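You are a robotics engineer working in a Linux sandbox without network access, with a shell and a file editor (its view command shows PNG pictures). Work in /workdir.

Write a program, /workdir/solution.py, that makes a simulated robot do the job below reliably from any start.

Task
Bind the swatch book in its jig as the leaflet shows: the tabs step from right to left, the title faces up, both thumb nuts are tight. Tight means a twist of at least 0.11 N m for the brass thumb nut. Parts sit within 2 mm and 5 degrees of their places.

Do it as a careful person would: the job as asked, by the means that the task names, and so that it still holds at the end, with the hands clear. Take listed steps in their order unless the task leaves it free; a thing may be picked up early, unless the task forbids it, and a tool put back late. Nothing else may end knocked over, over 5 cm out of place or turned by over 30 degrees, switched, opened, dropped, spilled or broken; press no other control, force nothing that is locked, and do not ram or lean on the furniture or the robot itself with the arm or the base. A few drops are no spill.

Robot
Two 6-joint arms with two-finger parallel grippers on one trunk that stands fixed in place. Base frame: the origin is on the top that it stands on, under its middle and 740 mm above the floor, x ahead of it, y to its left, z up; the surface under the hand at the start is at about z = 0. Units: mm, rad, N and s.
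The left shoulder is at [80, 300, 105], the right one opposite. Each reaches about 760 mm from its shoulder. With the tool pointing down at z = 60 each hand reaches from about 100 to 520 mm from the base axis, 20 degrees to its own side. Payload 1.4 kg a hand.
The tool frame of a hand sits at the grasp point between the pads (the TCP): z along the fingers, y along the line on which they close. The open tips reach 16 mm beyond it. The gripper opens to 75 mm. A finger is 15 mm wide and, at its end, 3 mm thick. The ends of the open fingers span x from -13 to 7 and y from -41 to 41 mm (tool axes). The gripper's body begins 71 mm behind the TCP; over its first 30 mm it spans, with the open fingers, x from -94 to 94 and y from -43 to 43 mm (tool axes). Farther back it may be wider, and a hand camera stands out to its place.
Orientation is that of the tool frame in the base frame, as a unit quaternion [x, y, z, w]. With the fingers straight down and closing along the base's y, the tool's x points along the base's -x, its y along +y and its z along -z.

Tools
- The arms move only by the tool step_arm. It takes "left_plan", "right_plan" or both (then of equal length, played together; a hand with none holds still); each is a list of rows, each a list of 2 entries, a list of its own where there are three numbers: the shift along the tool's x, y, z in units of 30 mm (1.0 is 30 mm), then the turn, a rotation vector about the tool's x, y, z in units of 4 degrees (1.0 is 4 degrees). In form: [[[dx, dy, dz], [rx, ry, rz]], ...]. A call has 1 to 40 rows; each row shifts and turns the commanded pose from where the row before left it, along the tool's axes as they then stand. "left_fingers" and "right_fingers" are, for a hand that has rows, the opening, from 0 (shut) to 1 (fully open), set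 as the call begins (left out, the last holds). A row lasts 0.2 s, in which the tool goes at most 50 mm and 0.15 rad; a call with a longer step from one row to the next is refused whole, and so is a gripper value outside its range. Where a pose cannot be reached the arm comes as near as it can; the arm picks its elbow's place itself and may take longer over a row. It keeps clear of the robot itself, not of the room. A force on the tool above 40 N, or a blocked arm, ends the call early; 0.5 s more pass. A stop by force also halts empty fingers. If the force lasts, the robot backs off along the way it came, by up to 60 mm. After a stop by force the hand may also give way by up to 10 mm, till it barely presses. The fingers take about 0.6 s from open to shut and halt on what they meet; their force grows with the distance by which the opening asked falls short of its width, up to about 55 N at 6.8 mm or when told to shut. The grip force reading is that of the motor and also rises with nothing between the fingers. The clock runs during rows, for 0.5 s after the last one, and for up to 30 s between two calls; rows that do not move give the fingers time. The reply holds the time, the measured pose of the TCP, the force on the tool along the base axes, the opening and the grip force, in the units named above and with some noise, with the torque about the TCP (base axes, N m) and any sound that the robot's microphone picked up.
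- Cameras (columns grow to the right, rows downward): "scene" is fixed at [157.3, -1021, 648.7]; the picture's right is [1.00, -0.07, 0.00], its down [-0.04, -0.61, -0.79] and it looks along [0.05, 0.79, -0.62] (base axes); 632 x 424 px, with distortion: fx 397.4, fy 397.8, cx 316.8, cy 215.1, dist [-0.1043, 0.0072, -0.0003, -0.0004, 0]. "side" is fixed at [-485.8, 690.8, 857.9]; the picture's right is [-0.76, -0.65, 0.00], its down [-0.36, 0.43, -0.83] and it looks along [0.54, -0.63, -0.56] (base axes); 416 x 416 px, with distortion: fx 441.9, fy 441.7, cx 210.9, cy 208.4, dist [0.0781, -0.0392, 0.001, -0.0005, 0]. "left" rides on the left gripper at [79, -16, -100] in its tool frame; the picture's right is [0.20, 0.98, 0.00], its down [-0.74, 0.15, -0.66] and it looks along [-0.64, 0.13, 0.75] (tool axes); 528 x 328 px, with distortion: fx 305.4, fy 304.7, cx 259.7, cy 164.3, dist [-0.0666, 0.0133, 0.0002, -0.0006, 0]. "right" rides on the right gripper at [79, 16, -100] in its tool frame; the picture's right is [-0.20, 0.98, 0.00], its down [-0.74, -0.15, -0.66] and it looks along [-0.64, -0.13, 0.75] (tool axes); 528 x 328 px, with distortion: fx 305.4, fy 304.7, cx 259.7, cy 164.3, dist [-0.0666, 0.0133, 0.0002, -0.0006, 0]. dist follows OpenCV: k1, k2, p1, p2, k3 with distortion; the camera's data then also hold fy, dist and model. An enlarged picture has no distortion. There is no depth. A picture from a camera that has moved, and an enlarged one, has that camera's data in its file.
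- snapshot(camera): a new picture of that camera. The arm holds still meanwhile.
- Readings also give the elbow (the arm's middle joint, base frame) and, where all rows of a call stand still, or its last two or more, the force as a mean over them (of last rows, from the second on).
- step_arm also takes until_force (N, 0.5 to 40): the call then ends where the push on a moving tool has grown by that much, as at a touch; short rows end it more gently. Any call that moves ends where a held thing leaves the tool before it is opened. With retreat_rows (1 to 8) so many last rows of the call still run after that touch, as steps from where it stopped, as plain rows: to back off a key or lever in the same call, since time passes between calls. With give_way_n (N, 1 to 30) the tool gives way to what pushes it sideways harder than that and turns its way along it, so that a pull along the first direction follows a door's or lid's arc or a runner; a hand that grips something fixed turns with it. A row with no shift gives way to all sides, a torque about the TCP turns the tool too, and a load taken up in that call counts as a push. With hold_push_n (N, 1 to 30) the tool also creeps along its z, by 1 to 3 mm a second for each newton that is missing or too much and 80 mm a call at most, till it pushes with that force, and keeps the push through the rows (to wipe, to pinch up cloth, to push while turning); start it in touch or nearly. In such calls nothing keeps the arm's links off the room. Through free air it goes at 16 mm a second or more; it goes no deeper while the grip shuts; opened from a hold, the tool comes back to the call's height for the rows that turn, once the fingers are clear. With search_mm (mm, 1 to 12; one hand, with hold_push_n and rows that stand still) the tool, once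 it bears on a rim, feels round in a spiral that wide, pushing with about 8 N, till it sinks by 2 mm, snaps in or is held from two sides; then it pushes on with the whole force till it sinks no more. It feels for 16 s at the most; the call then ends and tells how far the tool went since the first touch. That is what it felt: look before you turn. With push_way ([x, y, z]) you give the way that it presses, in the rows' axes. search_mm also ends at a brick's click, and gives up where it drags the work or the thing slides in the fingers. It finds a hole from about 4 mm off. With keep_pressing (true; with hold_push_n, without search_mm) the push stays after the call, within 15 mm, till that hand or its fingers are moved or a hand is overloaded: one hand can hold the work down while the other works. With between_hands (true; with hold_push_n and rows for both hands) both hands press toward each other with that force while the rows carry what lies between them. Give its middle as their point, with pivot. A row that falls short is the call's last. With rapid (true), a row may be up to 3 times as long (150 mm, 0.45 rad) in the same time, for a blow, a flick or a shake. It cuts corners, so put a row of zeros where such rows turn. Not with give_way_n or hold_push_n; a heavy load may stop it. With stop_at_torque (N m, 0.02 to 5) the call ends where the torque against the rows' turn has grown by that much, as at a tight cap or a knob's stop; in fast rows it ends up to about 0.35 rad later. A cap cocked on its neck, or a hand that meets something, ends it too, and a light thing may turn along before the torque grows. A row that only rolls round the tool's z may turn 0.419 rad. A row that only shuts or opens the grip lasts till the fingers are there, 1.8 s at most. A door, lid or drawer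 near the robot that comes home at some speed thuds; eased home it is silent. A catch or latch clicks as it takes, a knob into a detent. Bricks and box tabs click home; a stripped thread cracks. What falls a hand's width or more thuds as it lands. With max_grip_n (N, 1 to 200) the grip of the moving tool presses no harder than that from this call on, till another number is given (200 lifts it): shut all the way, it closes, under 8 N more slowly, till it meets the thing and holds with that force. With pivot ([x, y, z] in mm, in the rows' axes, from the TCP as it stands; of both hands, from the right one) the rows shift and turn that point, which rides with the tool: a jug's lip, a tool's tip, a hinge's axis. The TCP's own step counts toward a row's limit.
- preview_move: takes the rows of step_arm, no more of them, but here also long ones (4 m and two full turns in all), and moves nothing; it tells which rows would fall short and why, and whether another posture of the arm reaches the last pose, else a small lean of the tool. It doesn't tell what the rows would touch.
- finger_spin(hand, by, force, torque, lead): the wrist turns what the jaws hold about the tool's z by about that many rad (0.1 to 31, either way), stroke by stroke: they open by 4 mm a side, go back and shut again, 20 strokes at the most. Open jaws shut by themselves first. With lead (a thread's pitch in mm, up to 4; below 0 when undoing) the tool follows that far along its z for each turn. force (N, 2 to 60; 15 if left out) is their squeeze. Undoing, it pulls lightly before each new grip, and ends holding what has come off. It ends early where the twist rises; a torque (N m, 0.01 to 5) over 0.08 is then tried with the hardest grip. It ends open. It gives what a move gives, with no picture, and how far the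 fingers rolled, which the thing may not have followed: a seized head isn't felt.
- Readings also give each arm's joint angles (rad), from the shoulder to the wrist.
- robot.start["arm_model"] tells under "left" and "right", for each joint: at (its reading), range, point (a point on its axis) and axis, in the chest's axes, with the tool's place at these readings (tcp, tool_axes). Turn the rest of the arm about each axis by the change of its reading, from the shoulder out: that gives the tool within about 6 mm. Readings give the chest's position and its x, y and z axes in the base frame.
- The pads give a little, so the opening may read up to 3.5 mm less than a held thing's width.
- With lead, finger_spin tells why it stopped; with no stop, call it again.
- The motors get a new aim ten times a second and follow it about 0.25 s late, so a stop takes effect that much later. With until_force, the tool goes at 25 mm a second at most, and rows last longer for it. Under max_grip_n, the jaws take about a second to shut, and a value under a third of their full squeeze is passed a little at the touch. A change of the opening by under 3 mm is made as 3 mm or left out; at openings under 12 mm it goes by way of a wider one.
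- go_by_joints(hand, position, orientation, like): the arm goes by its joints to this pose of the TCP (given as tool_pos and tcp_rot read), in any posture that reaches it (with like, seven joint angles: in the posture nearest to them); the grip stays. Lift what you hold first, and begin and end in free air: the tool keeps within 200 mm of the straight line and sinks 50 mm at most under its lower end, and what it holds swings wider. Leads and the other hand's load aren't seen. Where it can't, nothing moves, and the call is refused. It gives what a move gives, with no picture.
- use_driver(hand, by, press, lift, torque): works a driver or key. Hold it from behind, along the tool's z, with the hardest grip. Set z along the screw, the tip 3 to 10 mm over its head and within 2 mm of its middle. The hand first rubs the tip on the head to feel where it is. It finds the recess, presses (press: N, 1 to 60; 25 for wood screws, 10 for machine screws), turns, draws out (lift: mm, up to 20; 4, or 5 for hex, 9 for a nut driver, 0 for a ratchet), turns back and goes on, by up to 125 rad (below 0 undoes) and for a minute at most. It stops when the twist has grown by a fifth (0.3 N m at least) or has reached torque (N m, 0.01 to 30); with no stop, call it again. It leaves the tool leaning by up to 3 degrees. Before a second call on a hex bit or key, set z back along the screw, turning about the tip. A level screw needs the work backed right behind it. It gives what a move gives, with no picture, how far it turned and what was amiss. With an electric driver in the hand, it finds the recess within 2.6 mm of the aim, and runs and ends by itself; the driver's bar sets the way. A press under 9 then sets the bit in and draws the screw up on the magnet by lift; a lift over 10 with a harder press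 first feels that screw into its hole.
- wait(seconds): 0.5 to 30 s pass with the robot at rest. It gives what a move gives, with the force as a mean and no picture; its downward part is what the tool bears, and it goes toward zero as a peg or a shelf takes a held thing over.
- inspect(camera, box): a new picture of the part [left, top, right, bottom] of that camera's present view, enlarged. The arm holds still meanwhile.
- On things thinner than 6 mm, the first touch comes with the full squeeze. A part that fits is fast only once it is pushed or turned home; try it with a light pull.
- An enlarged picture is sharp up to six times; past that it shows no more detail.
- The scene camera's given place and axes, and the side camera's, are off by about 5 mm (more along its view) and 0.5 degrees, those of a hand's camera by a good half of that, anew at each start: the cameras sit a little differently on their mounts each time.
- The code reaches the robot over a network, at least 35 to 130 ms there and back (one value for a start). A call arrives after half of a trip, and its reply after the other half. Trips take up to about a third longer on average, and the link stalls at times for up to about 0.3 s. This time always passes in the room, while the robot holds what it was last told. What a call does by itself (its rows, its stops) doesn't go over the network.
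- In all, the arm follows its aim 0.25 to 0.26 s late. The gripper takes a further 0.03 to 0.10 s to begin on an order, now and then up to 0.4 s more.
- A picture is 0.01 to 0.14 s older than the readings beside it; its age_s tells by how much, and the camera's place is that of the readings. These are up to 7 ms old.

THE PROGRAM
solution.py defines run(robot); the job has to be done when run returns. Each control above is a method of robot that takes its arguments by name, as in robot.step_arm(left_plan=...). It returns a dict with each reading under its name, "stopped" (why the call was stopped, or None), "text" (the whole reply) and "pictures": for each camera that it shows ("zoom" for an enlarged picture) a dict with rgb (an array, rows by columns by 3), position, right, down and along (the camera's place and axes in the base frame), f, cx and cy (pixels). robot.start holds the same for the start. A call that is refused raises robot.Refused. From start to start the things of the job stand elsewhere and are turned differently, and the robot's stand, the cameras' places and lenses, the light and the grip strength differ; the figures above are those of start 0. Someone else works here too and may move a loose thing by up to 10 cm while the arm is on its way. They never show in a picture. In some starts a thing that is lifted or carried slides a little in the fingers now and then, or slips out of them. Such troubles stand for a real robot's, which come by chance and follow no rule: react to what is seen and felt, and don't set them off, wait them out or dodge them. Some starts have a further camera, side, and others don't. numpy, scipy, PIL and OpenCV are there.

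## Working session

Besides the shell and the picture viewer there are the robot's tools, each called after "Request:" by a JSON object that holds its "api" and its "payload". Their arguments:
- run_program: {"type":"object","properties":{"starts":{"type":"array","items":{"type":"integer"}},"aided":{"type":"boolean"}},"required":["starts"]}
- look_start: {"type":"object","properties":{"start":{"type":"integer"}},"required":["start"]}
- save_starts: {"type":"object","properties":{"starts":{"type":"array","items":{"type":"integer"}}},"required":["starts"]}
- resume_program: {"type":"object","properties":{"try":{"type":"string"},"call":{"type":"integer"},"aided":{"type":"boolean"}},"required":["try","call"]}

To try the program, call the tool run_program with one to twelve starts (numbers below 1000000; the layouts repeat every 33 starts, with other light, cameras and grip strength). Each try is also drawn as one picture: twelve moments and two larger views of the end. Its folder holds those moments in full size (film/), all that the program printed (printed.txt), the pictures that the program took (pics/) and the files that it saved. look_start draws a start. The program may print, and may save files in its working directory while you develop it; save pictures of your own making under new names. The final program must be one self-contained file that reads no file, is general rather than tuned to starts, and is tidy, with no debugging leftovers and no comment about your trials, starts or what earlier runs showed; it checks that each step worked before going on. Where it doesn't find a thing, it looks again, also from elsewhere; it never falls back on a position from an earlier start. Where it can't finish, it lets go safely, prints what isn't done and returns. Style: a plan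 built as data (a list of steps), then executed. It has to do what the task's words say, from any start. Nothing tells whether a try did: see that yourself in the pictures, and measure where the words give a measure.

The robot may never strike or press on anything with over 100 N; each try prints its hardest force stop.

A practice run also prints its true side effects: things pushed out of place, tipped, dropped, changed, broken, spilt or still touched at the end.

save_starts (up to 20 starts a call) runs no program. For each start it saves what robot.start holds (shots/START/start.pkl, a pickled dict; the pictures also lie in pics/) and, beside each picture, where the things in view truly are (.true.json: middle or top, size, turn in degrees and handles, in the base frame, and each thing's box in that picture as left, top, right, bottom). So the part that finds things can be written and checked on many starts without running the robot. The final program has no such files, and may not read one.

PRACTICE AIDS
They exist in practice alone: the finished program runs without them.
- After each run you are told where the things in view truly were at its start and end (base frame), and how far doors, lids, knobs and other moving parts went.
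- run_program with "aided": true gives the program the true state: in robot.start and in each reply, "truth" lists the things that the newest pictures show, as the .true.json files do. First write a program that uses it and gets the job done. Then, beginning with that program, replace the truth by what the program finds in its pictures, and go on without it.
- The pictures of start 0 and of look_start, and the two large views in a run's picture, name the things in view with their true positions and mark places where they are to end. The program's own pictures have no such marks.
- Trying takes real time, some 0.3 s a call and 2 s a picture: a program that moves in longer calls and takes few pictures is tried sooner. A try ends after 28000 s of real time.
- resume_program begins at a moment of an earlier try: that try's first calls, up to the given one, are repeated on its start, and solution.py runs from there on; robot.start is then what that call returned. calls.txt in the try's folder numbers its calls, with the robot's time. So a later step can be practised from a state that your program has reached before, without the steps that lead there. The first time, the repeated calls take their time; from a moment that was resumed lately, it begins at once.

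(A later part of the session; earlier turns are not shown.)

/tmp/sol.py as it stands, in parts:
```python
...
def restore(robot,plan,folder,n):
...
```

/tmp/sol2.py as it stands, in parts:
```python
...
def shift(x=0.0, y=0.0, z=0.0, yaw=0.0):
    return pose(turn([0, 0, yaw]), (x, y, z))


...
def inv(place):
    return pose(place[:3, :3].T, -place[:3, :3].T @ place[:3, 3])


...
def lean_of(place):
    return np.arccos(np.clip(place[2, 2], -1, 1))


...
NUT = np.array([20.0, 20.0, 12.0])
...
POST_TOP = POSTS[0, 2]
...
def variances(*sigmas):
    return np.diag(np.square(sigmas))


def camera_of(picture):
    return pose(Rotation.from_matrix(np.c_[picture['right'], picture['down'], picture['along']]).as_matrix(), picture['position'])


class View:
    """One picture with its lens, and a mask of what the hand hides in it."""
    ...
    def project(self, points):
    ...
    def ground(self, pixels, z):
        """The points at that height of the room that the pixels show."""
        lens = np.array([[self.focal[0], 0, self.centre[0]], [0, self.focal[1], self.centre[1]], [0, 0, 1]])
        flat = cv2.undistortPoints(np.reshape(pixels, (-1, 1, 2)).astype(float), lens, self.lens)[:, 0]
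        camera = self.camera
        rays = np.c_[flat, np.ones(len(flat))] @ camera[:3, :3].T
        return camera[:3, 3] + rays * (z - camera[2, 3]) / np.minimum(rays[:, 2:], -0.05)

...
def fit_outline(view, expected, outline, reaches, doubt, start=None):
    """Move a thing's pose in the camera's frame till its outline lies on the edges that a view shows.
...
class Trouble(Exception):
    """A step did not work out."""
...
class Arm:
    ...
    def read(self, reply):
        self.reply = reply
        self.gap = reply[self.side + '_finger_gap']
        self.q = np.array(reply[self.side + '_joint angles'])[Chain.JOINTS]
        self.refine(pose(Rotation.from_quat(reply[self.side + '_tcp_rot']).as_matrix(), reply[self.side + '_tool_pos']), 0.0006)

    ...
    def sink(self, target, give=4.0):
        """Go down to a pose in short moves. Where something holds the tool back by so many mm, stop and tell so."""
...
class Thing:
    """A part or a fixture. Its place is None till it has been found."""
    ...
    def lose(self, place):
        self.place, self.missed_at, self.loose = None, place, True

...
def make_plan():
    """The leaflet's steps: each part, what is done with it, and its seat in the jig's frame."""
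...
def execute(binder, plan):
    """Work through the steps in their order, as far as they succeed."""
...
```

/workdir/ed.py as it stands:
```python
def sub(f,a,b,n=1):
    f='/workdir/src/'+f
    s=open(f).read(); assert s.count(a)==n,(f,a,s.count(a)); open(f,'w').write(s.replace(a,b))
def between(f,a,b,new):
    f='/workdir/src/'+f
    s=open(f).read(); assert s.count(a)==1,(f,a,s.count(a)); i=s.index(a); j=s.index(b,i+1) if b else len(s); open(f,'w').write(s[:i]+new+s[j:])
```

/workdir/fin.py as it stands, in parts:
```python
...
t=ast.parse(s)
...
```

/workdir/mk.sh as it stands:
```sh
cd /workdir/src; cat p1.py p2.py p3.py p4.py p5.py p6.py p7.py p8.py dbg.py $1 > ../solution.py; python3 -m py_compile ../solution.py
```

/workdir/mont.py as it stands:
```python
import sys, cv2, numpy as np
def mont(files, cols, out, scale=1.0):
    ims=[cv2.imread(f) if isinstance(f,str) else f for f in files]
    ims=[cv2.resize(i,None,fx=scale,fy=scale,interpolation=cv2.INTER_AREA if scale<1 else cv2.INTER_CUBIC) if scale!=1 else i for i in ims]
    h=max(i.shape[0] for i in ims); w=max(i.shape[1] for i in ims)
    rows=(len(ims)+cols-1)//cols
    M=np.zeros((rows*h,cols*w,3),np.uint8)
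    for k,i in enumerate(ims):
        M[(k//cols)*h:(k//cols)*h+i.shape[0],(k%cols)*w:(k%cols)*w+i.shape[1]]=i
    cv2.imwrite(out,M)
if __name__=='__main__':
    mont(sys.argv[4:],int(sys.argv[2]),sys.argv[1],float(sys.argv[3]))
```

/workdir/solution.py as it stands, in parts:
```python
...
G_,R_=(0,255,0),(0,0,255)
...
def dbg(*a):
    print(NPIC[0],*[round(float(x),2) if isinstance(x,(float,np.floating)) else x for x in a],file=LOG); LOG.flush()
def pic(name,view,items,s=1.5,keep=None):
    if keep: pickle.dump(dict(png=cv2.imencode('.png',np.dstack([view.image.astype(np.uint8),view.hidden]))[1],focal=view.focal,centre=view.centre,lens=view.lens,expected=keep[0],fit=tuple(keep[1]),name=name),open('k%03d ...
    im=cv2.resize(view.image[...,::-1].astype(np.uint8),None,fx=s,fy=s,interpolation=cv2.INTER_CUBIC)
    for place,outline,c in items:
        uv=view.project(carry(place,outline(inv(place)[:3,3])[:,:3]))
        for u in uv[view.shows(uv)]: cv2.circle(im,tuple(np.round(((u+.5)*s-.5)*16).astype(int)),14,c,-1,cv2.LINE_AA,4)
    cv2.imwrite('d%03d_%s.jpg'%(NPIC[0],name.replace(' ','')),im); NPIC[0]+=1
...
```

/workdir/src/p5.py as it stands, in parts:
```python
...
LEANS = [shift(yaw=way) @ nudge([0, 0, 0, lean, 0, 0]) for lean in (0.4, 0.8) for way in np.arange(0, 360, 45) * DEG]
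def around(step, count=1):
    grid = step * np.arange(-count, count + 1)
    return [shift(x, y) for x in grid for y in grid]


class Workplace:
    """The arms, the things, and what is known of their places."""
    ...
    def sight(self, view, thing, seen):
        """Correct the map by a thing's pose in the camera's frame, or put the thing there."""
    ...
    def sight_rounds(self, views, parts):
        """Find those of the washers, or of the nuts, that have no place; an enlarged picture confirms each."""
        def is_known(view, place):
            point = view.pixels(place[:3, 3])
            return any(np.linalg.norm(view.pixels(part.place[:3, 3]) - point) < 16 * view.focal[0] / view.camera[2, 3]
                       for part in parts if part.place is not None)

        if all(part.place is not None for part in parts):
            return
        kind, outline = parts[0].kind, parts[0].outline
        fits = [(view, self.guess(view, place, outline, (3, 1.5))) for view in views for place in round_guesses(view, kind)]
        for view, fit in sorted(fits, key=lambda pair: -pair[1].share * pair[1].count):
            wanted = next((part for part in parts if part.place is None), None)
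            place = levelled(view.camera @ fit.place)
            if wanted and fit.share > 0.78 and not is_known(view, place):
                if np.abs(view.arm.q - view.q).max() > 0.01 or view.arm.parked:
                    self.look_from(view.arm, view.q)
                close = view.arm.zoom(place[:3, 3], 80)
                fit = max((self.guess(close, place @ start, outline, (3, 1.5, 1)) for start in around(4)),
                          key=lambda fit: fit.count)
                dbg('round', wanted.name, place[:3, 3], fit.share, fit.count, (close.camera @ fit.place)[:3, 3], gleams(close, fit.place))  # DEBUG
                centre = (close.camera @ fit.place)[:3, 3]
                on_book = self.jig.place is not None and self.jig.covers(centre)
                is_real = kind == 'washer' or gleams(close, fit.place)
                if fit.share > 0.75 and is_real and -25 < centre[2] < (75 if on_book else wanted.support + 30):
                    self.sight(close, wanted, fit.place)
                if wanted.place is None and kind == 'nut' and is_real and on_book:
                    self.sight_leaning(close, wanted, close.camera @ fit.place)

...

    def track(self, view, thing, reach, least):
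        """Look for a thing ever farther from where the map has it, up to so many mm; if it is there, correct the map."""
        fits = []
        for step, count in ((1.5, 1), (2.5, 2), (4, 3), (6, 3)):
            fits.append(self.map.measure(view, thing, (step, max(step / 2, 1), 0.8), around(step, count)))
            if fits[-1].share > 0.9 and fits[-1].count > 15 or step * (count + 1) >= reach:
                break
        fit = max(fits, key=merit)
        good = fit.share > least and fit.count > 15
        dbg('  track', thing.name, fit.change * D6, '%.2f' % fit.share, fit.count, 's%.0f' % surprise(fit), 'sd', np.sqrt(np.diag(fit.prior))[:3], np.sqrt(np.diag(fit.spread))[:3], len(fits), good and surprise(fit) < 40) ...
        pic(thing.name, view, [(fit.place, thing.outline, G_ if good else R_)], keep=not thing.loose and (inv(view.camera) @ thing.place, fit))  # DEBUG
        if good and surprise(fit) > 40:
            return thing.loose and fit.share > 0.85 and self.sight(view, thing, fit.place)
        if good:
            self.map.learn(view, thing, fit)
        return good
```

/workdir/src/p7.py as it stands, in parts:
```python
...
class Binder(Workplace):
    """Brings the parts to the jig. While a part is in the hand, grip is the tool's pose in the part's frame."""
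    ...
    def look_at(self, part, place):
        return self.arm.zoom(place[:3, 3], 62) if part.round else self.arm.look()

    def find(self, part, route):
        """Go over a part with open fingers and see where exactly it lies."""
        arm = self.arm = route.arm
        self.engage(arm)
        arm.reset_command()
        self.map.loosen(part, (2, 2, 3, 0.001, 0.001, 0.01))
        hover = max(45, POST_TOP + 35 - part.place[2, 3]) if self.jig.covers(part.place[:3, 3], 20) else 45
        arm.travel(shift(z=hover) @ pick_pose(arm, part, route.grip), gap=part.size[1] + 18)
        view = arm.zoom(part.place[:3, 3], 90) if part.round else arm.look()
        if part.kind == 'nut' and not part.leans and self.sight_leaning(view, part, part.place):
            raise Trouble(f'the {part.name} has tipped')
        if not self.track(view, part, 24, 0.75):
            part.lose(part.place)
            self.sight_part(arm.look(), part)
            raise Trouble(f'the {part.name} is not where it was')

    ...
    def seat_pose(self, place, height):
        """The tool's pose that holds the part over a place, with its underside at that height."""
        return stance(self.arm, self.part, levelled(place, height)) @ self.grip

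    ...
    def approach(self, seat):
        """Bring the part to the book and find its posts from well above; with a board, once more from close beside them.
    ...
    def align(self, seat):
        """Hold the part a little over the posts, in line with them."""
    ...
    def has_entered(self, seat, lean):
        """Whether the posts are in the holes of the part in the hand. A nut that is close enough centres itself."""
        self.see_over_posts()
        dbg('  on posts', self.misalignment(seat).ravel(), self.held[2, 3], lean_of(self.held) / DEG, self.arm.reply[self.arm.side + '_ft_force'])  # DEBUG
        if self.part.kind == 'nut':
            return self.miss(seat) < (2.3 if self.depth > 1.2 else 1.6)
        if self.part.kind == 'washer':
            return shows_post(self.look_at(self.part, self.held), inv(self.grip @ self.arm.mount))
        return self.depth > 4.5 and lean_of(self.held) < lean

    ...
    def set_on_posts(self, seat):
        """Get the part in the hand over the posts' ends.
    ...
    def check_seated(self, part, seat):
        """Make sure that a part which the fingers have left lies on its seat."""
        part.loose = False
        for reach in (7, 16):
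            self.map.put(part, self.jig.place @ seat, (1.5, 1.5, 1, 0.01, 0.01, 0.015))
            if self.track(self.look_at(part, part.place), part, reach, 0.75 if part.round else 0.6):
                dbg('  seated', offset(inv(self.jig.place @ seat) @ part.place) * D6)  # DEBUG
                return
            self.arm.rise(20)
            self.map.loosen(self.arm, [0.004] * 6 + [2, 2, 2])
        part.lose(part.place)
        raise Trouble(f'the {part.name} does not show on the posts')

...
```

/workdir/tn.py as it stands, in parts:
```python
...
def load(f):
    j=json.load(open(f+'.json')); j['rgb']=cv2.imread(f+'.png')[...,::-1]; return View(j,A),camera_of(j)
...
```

```bash
cd /workdir; grep -E "OFFSET|seen|sink|on posts|ENTERED|seated" runs/056_start156/log.txt | sed -n 3,16p | cut -c1-150; echo; grep -v -E "CK|settle" runs/057_start162/log.txt | sed -n 9,56p | cut -c1-170; ls runs/057_start162/pics | grep png | sort -n | head -50 | tr '\n' ' '
```

```text
2 OFFSET [1.9, -1.3]
6   seen [-0.31  0.28] 60.03
6      sink 9.52 [-0.42  0.74 10.08] 0.56 [4.6, 6.1, 0.5]
6      sink 4.08 [-0.04  1.6   5.3 ] 1.78 [6.2, 6.7, 2.6]
6      sink 2.12 [-0.05  1.54  5.17] 4.83 [4.5, 5.0, 1.6]
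6      sink 2.07 [0.21 1.11 4.85] 7.61 [5.9, 6.8, 5.1]
6      sink 1.94 [0.2  1.13 4.73] 10.4 [3.8, 4.9, 4.8]
6      sink 1.89 [0.2  1.02 4.59] 13.1 [6.0, 7.3, 6.1]
7   on posts [-0.32  0.14] 49.48 1.14 [6.0, 7.3, 6.1]
7 ENTERED True
8   seated [ 1.04 -0.04  0.8   0.09  0.06  0.04]
10   seated [ 0.11 -0.1  -0.01  0.02  0.01  0.12]
39   seated [ 0.73 -0.75 -0.69  0.12 -0.1  -0.02]

3   gap 18.6
3 OFFSET [2.2, 0.5]
3   lookout [32  8] [17.45 18.23 23.01 29.83] 3.59
3   hold [-0.16 -0.06  0.13  0.08 -0.1   0.  ] 0.95 40 18.6
3   track top of the stack [ 0.11 -2.22  0.31 -0.4   0.2  -0.73] 0.93 112 s2 sd [2.47 2.84 1.35] [0.1  0.21 0.19] 1 True
4   track top of the stack [-0.2  -0.    0.17 -0.02  0.29  0.17] 0.96 49 s2 sd [1.08 1.13 1.06] [0.28 0.31 0.52] 1 True
5   track posts [-0.97  0.21  0.14  0.05 -0.01  0.2 ] 1.00 32 s2 sd [0.76 0.81 0.61] [0.33 0.52 0.58] 1 True
6   hold [-0.06  0.03 -0.1   0.04 -0.08 -0.  ] 0.88 37 18.6
6   track top of the stack [ 0.72 -0.16 -1.21 -0.07  0.01 -0.1 ] 0.97 115 s5 sd [0.76 0.87 0.74] [0.08 0.17 0.15] 1 True
7   seen [0.41 0.55] 59.74
7   hold [ 0.01  0.    0.08  0.08  0.65 -0.  ] 0.95 39 18.6
7   track top of the stack [ 0.1  -0.02  0.15  0.06 -0.06 -0.04] 0.98 119 s1 sd [0.43 0.53 0.35] [0.07 0.15 0.13] 1 True
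8   seen [-0.53 -0.01] 56.99
8      sink 6.49 [0.57 0.51 8.52] 2.03 [0.4, -0.6, 1.7]
8      sink 3.41 [0.5  0.77 6.27] 4.89 [1.2, -0.8, 5.6]
8   hold [-0.02 -0.05 -0.    0.14  0.35 -0.  ] 1.00 42 18.6
8   track top of the stack [-0.18 -0.26 -0.22 -0.09  0.05  0.01] 0.98 119 s1 sd [0.45 0.54 0.36] [0.07 0.14 0.12] 1 True
9   on posts [ 0.88 -1.84] 50.48 0.98 [1.2, -0.8, 5.6]
9 ENTERED False
9   track first nut [ 5.41  5.45 -1.36  0.1  -0.13 -0.64] 0.35 29 s17 sd [1.91 1.98 1.16] [0.11 0.28 0.51] 2 False
10   track first nut [ 5.98  6.13 -2.43  0.13 -0.26 -0.75] 0.42 35 s9 sd [3.16 3.33 2.64] [0.12 0.3  0.62] 3 False
11 TROUBLE first nut 0 the first nut does not show on the posts
11 round first nut [ 284.33 -185.49   12.96] 0.83 70 [ 285.98 -185.06   44.48] True
11 route first nut [ 280.53 -190.38   34.12   14.89  -13.24   -2.16] right x0 yaw0 tilt-0 roll0 None t 1139.2
11   track first nut [ 23.3   -8.16 -44.98  -6.92  -0.79  13.34] 0.77 65 s213 sd [3.53 3.81 4.07] [0.19 0.12 1.03] 4 False
12 TROUBLE first nut 1 the first nut is not where it was
12 round first nut [ 281.08 -188.32    6.62] 0.85 71 [ 279.01 -190.51   34.48] True
12 route first nut [ 278.46 -188.84   27.61  -13.85   14.69    5.89] right x0 yaw0 tilt-0 roll0 None t 1156.0
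12   track first nut [-4.94 -0.02  2.94  2.02 -2.85 -0.3 ] 0.44 37 s4 sd [3.73 4.5  4.52] [0.66 0.39 0.8 ] 4 False
13 round first nut [ 318.39 -187.22  -22.52] 0.93 78 [ 315.59 -187.86  -16.11] True
13 TROUBLE first nut 2 the first nut is not where it was
13 route first nut [ 319.36 -183.08    0.05   -0.02   -0.01   -8.51] right x0 yaw0 tilt-0 roll0 None t 1166.7
13   track first nut [ 1.22  0.87  0.36  0.02  0.18 -0.68] 1.00 84 s0 sd [2.34 2.4  3.18] [0.2  0.1  0.52] 1 True
14   track first nut [-0.98  0.27  0.48  0.05 -0.48  0.7 ] 0.81 68 s1 sd [1.34 1.19 0.99] [0.23 0.1  0.33] 3 True
15      sink 2.6 [2.24 0.9  3.65] 1.05 [0.7, -1.7, 1.9]
15      sink 1.15 [0.05 0.19 0.26] 0.16 [0.3, 0.1, 2.4]
15   down [-0.13  0.16 -3.76] [0.3, 0.1, 2.4] [ 319.98 -182.94    0.01]
15   gap 18.2
15 OFFSET [0.0, -2.4]
15   lookout [24 12] [15.39 17.71 15.69 27.42] 3.56
15   hold [-0.47  0.03  0.12 -0.05 -0.38  0.  ] 0.98 40 18.2
15   track top of the stack [-0.89 -1.56  0.61 -0.42  0.58 -0.58] 0.91 97 s3 sd [4.75 5.11 1.  ] [0.11 0.29 0.23] 3 True
16   track top of the stack [-0.2   0.    0.25 -0.06  0.32  0.15] 0.98 49 s1 sd [1.08 1.15 1.07] [0.27 0.37 0.56] 1 True
17   track posts [-1.31  0.54  0.17  0.08 -0.    0.12] 0.50 16 s4 sd [0.76 0.83 0.63] [0.33 0.57 0.62] 1 False
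18   track posts [-7.29  0.62  0.04  0.06 -0.03  0.07] 0.56 18 s6 sd [3.09 3.11 0.63] [0.35 0.66 0.63] 3 False
19 TROUBLE first nut 3 the posts are not clear to see
19      sink 22.94 [ 0.59 -1.16 25.35] 2.41 [0.2, -0.3, 3.5]
19      sink 19.35 [ 0.41 -1.44 19.98] 3.05 [0.1, 0.5, 2.0]
640_zoom.png 643_zoom.png 645_zoom.png 647_zoom.png 655_zoom.png 656_right.png 657_zoom.png 659_zoom.png 660_right.png 662_zoom.png 663_right.png 666_zoom.png 667_right.png 670_zoom.png 672_zoom.png 674_scene.png 678_right.png 681_right.png 683_right.png 684_zoom.png 687_zoom.png 688_right.png 689_scene.png 693_right.png 694_zoom.png 697_zoom.png 698_right.png 699_zoom.png 700_scene.png 705_zoom.png 707_zoom.png 713_zoom.png 714_right.png 715_zoom.png 716_scene.png 729_zoom.png 731_zoom.png 733_zoom.png 740_zoom.png 741_right.png 742_zoom.png 743_scene.png 747_zoom.png 748_right.png 749_zoom.png 750_scene.png 763_zoom.png 765_zoom.png 767_zoom.png 773_zoom.png 
```

```bash
cd /workdir; P=runs/057_start162/pics; python3 mont.py v/m.png 4 0.72 $(for n in 666_zoom 670_zoom 672_zoom 683_right 684_zoom 687_zoom 694_zoom 697_zoom; do echo $P/$n.png; done)
```

```text
(no output)
```

View /workdir/v/m.png

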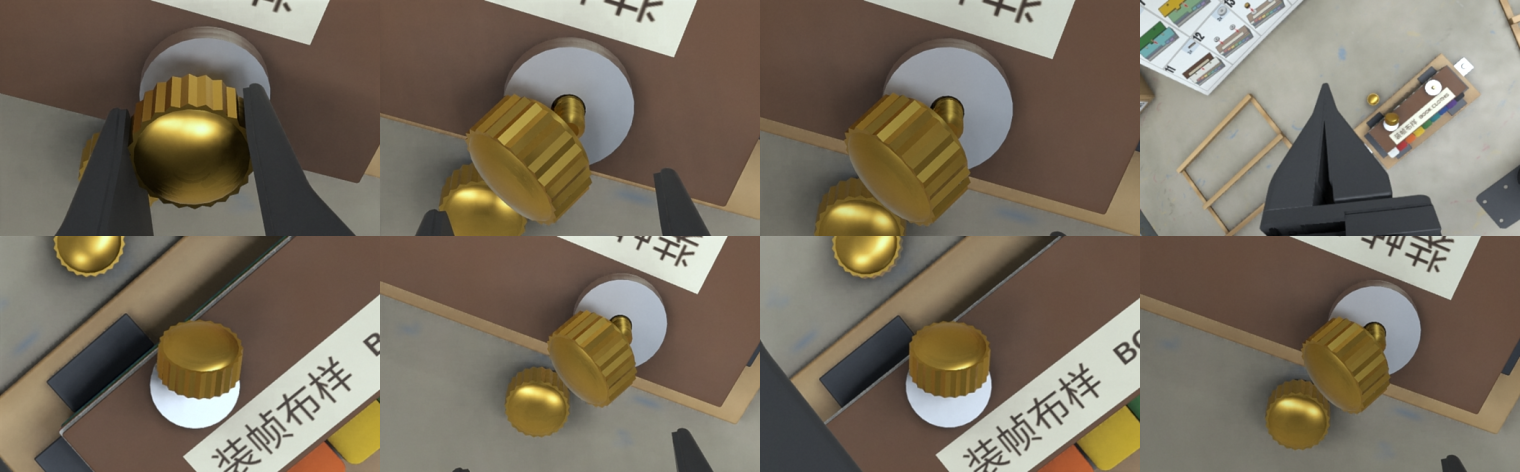

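```bash
cd /workdir; cat > fix20.py <<'E'
from ed import *
between('p5.py',"                if fit.share > 0.75 and is_real and -25","    def track(self",'''                if is_real and on_book:
                    self.sight_leaning(close, wanted, close.ground(close.project((fit.place @ wanted.middle)[:3, 3]), POST_TOP)[0])
                is_low = -25 < centre[2] < (75 if on_book else wanted.support + 30)
                if wanted.place is None and fit.share > 0.75 and is_real and is_low:
                    self.sight(close, wanted, fit.place)

    def sight_leaning(self, view, part, point):
        """If a part is a nut that shows near a point leaning rather than upright, put it on the map so."""
        def best(leans, slack):
            doubt = variances(6, 6, 6, slack, slack, 0.01)
            places = [shift(*point) @ start @ lean @ inv(part.middle) for start in around(5, 2) for lean in leans]
            return max((fit_outline(view, place, part.outline, (4, 2, 1), doubt) for place in inv(view.camera) @ places), key=merit)

        if part.kind == 'nut' and (upright := best([np.eye(4)], 0.03)).share < 0.9:
            fit = best(LEANS, 0.2)
            dbg('  leaning', upright.count, fit.count, (view.camera @ fit.place)[:3, 2:].T.ravel()); pic('leaning', view, [(fit.place, part.outline, G_)])  # DEBUG
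            if fit.share > 0.78 and fit.count > max(50, upright.count + 8) and 0.3 < lean_of(view.camera @ fit.place) < 1.1:
                self.map.put(part, view.camera @ fit.place, (3, 3, 3, 0.1, 0.1, 0.01))

''')
sub('p7.py',"""        if part.kind == 'nut' and not part.leans and self.sight_leaning(view, part, part.place):
            raise Trouble(f'the {part.name} has tipped')
""","""        expected = part.place
        self.sight_leaning(view, part, (expected @ part.middle)[:3, 3])
        if lean_of(inv(expected) @ part.place) > 0.3:
            raise Trouble(f'the {part.name} has tipped')
""")
sub('p7.py',"""            if self.track(self.look_at(part, part.place), part, reach, 0.75 if part.round else 0.6):
""","""            view = self.look_at(part, part.place)
            if self.track(view, part, reach, 0.75 if part.round else 0.6):
""")
sub('p7.py',"""        part.lose(part.place)
        raise Trouble(f'the {part.name} does not show on the posts')""","""        part.lose(part.place)
        self.sight_leaning(view, part, (part.missed_at @ part.middle)[:3, 3])
        raise Trouble(f'the {part.name} does not show on the posts')""")
sub('p7.py',"(2.3 if self.depth > 1.2 else 1.6)","(2.3 if self.depth > 2.5 else 1.5)")
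E
python3 fix20.py && python3 fin.py && cp solution.py /tmp/sol2.py
cat > tn3.py <<'E'
import sys,json,cv2,numpy as np,time
sys.path[:0]=['/tmp','/workdir']
import sol2; from sol2 import *
np.set_printoptions(precision=2,suppress=True,linewidth=200)
class A: q=None; mount=np.eye(4)
class M:
    def put(s,t,p,_): t.place=p
for r,ns,p in (('057_start162',(670,672,684,687,697),(280,-172,56)),('054_start156',(677,680,682),(282,10,56)),('054_start156',(691,695),(283,0,52)),('054_start162',(648,650,668,674,684,697,708,762),(280,-177,52))):
  for n in ns:
    f=f'runs/{r}/pics/{n}_zoom'; j=json.load(open(f+'.json')); j['rgb']=cv2.imread(f+'.png')[...,::-1]; cam=camera_of(j); a=A(); a.tool_at=lambda q:cam; v=View(j,a)
    got=[]
    def mx(*a,**k):
        r=max(*a,**k)
        if isinstance(r,Fit): got.append(r)
        return r
    sol2.max=mx; t=time.time()
    W=A(); W.map=M(); nut=Thing('n','nut',NUT,nut_outline); Workplace.sight_leaning(W,v,nut,p)
    print(r,n,nut.place is not None,[g.count for g in got],(cam@got[-1].place@nut.middle)[:3,2:].T.ravel(),'%.1f'%(time.time()-t))
E
python3 tn3.py; grep CK runs/057_start162/log.txt | head -3; sed -n 600,622p runs/057_start162/calls.txt | tr '\n' ';'; head -3 runs/057_start162/calls.txt
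```

```text
undefined []
unused ['JOINTS', '_'] ['run']
washer_outline {'eye'}
1794 lines; longest 132 5 []
057_start162 670 True [29, 70] [   0.51   -0.53    0.68  283.03 -175.46   55.34] 1.8
057_start162 672 True [29, 70] [   0.51   -0.53    0.67  284.49 -175.13   55.37] 1.9
057_start162 684 True [62, 84] [   0.53   -0.56    0.64  288.63 -166.54   60.11] 1.7
057_start162 687 True [29, 69] [   0.53   -0.54    0.65  285.89 -176.02   54.31] 1.7
057_start162 697 True [30, 69] [   0.53   -0.54    0.65  286.48 -175.34   54.12] 1.7
054_start156 677 False [68, 75] [ -0.32  -0.37   0.87 278.23   6.38  56.31] 1.9
054_start156 680 True [55, 74] [ -0.24  -0.67   0.71 279.47   5.58  57.46] 1.9
054_start156 682 True [62, 80] [ -0.29  -0.65   0.7  279.91   5.51  57.47] 1.9
054_start156 691 True [62, 83] [ -0.38  -0.59   0.71 282.6   -0.55  56.7 ] 1.7
054_start156 695 True [46, 78] [ -0.38  -0.57   0.73 281.08  -4.49  53.32] 1.8
054_start162 648 False [68, 75] [  -0.14   -0.2     0.97  277.38 -174.42   57.47] 1.9
054_start162 650 False [69, 76] [  -0.21   -0.18    0.96  278.25 -174.2    58.87] 1.9
054_start162 668 True [71, 84] [   0.18   -0.65    0.74  275.41 -173.01   35.76] 1.8
054_start162 674 True [49, 74] [  -0.33   -0.23    0.92  279.83 -186.47   50.95] 1.9
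054_start162 684 False [68, 77] [   0.08    0.13    0.99  283.9  -173.64   50.55] 1.7
054_start162 697 True [50, 80] [  -0.01   -0.39    0.92  281.44 -185.74   47.75] 1.7
054_start162 708 True [47, 76] [  -0.07   -0.36    0.93  278.46 -185.63   47.86] 1.8
054_start162 762 False [82] [  -0.03   -0.02    1.    280.53 -170.43   55.07] 0.1
0 CK first nut call 585 t 1073.5
11 CK trouble call 618 t 1119.1
11 CK first nut call 620 t 1122.3
600 1100.3 s snapshot;601 1100.4 s inspect;602 1103.7 s step_arm;603 1103.7 s inspect;604 1103.8 s snapshot;605 1107.2 s step_arm;606 1107.3 s inspect;607 1107.3 s snapshot;608 1109.1 s step_arm;609 1110.9 s step_arm;610 1110.9 s inspect;611 1111.0 s snapshot;612 1112.6 s step_arm;613 1115.0 s step_arm;614 1115.0 s inspect;615 1116.9 s step_arm;616 1117.0 s inspect;617 1119.1 s step_arm;618 1119.2 s snapshot;619 1120.7 s step_arm;620 1122.3 s step_arm;621 1127.7 s step_arm;622 1127.7 s snapshot;1 0.9 s go_by_joints
2 4.7 s step_arm
3 5.5 s go_by_joints
```

```bash
cd /workdir; cat > src/e33.py <<'E'
def run(robot):
    now=robot.start; plan=make_plan()
    if abs(now['time_s']-1122.3)<2:
        W=restore(robot,plan,'057_start162',620); offs=[[0,-2.7],[-2.7,0]]
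    else:
        W=restore(robot,plan,'055_start156',590); offs=[[-2.9,0.5]]; W.robot.n=628
        for a in W.arms: a.read(now); a.command=None; a.parked=a.side=='left'
        W.arm=W.arms[0]; W.map.put(W.parts[13],max(W.parts[12:],key=lambda p:p.place[1,3]).place,(5,5,1,.01,.01,.01)); W.parts[12].lose(W.jig.place@plan[12].seat)
    def bad(seat):
        if not offs: return Binder.set_on_posts(W,seat)
        o=offs.pop(0); dbg('OFFSET',o); W.approach(seat); aim=seat@shift(*o); W.align(aim)
        W.arm.sink(W.seat_pose(W.posts.place@aim,POST_TOP-7)); dbg('ENTERED',W.has_entered(seat,1))
    W.set_on_posts=bad
    execute(W,plan[12:13])
E
sh mk.sh e33.py; sed -n 626,630p runs/054_start156/calls.txt
```

```text
626 1132.0 s inspect
627 1134.5 s step_arm
628 1136.0 s step_arm
629 1137.8 s step_arm
630 1143.4 s step_arm
```

Request:
{"api": "resume_program", "payload": {"try": "057_start162", "call": 620}}

```text
start 162: the program ran to its end; ended at 1388 s after 173 calls; force stops 0; side effects: none; picture: runs/058_start162/film.png
truly, at the start (base frame, mm): black swatch board middle [186.0, -513.0, 14.0], turned 161.0 degrees; purple swatch board middle [260.0, 113.0, 14.0], turned 179.0 degrees; blue swatch board middle [381.0, -508.0, 14.0], turned -20.0 degrees; teal swatch board middle [440.0, 100.0, 14.0], turned 0.0 degrees; green swatch board middle [217.0, -433.0, 14.0], turned 159.0 degrees; yellow swatch board middle [261.0, 199.0, 14.0], turned -179.0 degrees; orange swatch board middle [350.0, -589.0, 14.0], turned -23.0 degrees; red swatch board middle [259.0, 15.0, 14.0], turned -3.0 degrees; white swatch board middle [151.0, -605.0, 14.0], turned -22.0 degrees; brown front cover middle [441.0, 192.0, 14.0], turned -3.0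 degrees; silver washer middle [390.0, 20.0, 14.0], turned -91.0 degrees; silver washer middle [275.0, -646.0, 14.0], turned -111.0 degrees; brass thumb nut middle [327.0, -186.0, 6.0], turned -106.0 degrees; brass thumb nut middle [481.0, -257.0, 6.0], turned -108.0 degrees; back cover middle [264.0, -220.0, 30.0], turned -90.0 degrees; slatted rest middle [350.0, 106.0, 6.0], turned -91.0 degrees
truly, at the end (base frame, mm): black swatch board middle [264.0, -221.0, 12.0], turned -90.0 degrees; purple swatch board middle [263.0, -221.0, 15.0], turned -90.0 degrees; blue swatch board middle [264.0, -220.0, 18.0], turned -90.0 degrees; teal swatch board middle [264.0, -221.0, 21.0], turned -90.0 degrees; green swatch board middle [264.0, -221.0, 24.0], turned -90.0 degrees; yellow swatch board middle [263.0, -221.0, 27.0], turned -90.0 degrees; orange swatch board middle [264.0, -221.0, 30.0], turned -90.0 degrees; red swatch board middle [264.0, -220.0, 33.0], turned -90.0 degrees; white swatch board middle [264.0, -221.0, 36.0], turned -90.0 degrees; brown front cover middle [270.0, -221.0, 39.0], turned -90.0 degrees; silver washer middle [280.0, -261.0, 42.0], turned -155.0 degrees; silver washer middle [280.0, -181.0, 42.0], turned 14.0 degrees; brass thumb nut middle [383.0, -363.0, 6.0], turned -147.0 degrees; brass thumb nut middle [285.0, -186.0, 55.0], turned -101.0 degrees; slatted rest middle [268.0, -551.0, 6.0], turned -111.0 degrees; green furniture middle [220.0, 675.0, 6.0], turned -2.0 degrees
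first nut, attempt 1: the posts are not clear to see
first nut, attempt 2: the posts are not clear to see
first nut, attempt 3: the posts are not clear to see
first nut, attempt 4: the posts are not clear to see
first nut, attempt 5: the posts are not clear to see
first nut, attempt 6: the posts are not clear to see
first nut, attempt 7: the posts are not clear to see
first nut, attempt 8: the posts are not clear to see
first nut, attempt 9: the posts are not clear to see
first nut, attempt 10: the posts are not clear to see
Not done: first nut
```

Request:
{"api": "resume_program", "payload": {"try": "054_start156", "call": 628}}

```text
start 156: the program ran to its end; ended at 1744 s after 306 calls; force stops 0; side effects: none; picture: runs/059_start156/film.png
truly, at the start (base frame, mm): black swatch board middle [271.0, -270.0, 14.0], turned -172.0 degrees; purple swatch board middle [245.0, 325.0, 14.0], turned 172.0 degrees; blue swatch board middle [443.0, -179.0, 14.0], turned 7.0 degrees; teal swatch board middle [422.0, 289.0, 14.0], turned -7.0 degrees; green swatch board middle [263.0, -185.0, 14.0], turned -174.0 degrees; yellow swatch board middle [257.0, 411.0, 14.0], turned 174.0 degrees; orange swatch board middle [451.0, -264.0, 14.0], turned 4.0 degrees; red swatch board middle [231.0, 228.0, 14.0], turned -10.0 degrees; white swatch board middle [281.0, -368.0, 14.0], turned 5.0 degrees; brown front cover middle [434.0, 380.0, 14.0], turned -10.0 degrees; silver washer middle [361.0, 216.0, 14.0], turned -98.0 degrees; silver washer middle [410.0, -349.0, 14.0], turned -84.0 degrees; brass thumb nut middle [392.0, -12.0, 6.0], turned -145.0 degrees; brass thumb nut middle [351.0, -70.0, 6.0], turned 162.0 degrees; slatted rest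 middle [333.0, 307.0, 6.0], turned -98.0 degrees; slatted rest middle [361.0, -267.0, 6.0], turned -84.0 degrees
truly, at the end (base frame, mm): black swatch board middle [264.0, -19.0, 12.0], turned -90.0 degrees; purple swatch board middle [264.0, -19.0, 15.0], turned -90.0 degrees; blue swatch board middle [265.0, -19.0, 18.0], turned -90.0 degrees; teal swatch board middle [264.0, -19.0, 21.0], turned -90.0 degrees; green swatch board middle [264.0, -19.0, 24.0], turned -91.0 degrees; yellow swatch board middle [264.0, -19.0, 27.0], turned -91.0 degrees; orange swatch board middle [264.0, -20.0, 30.0], turned -90.0 degrees; red swatch board middle [265.0, -20.0, 33.0], turned -90.0 degrees; white swatch board middle [264.0, -20.0, 36.0], turned -90.0 degrees; brown front cover middle [270.0, -20.0, 39.0], turned -91.0 degrees; silver washer middle [280.0, -60.0, 43.0], turned -70.0 degrees; silver washer middle [280.0, 20.0, 43.0], turned 42.0 degrees; brass thumb nut middle [392.0, -12.0, 6.0], turned -145.0 degrees; brass thumb nut middle [280.0, 20.0, 51.0], turned -93.0 degrees; slatted rest middle [333.0, 307.0, 6.0], turned -98.0 degrees; slatted rest middle [361.0, -267.0, 6.0], turned -84.0 degrees
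first nut, attempt 1: the first nut does not show on the posts
first nut, attempt 2: the first nut has tipped
first nut, attempt 3: the first nut has tipped
first nut, attempt 4: the first nut has tipped
first nut, attempt 5: the first nut has tipped
first nut, attempt 6: the first nut has tipped
first nut, attempt 7: the first nut has tipped
first nut, attempt 8: the first nut is not clear to see
first nut, attempt 9: the first nut has tipped
The book is bound.
```

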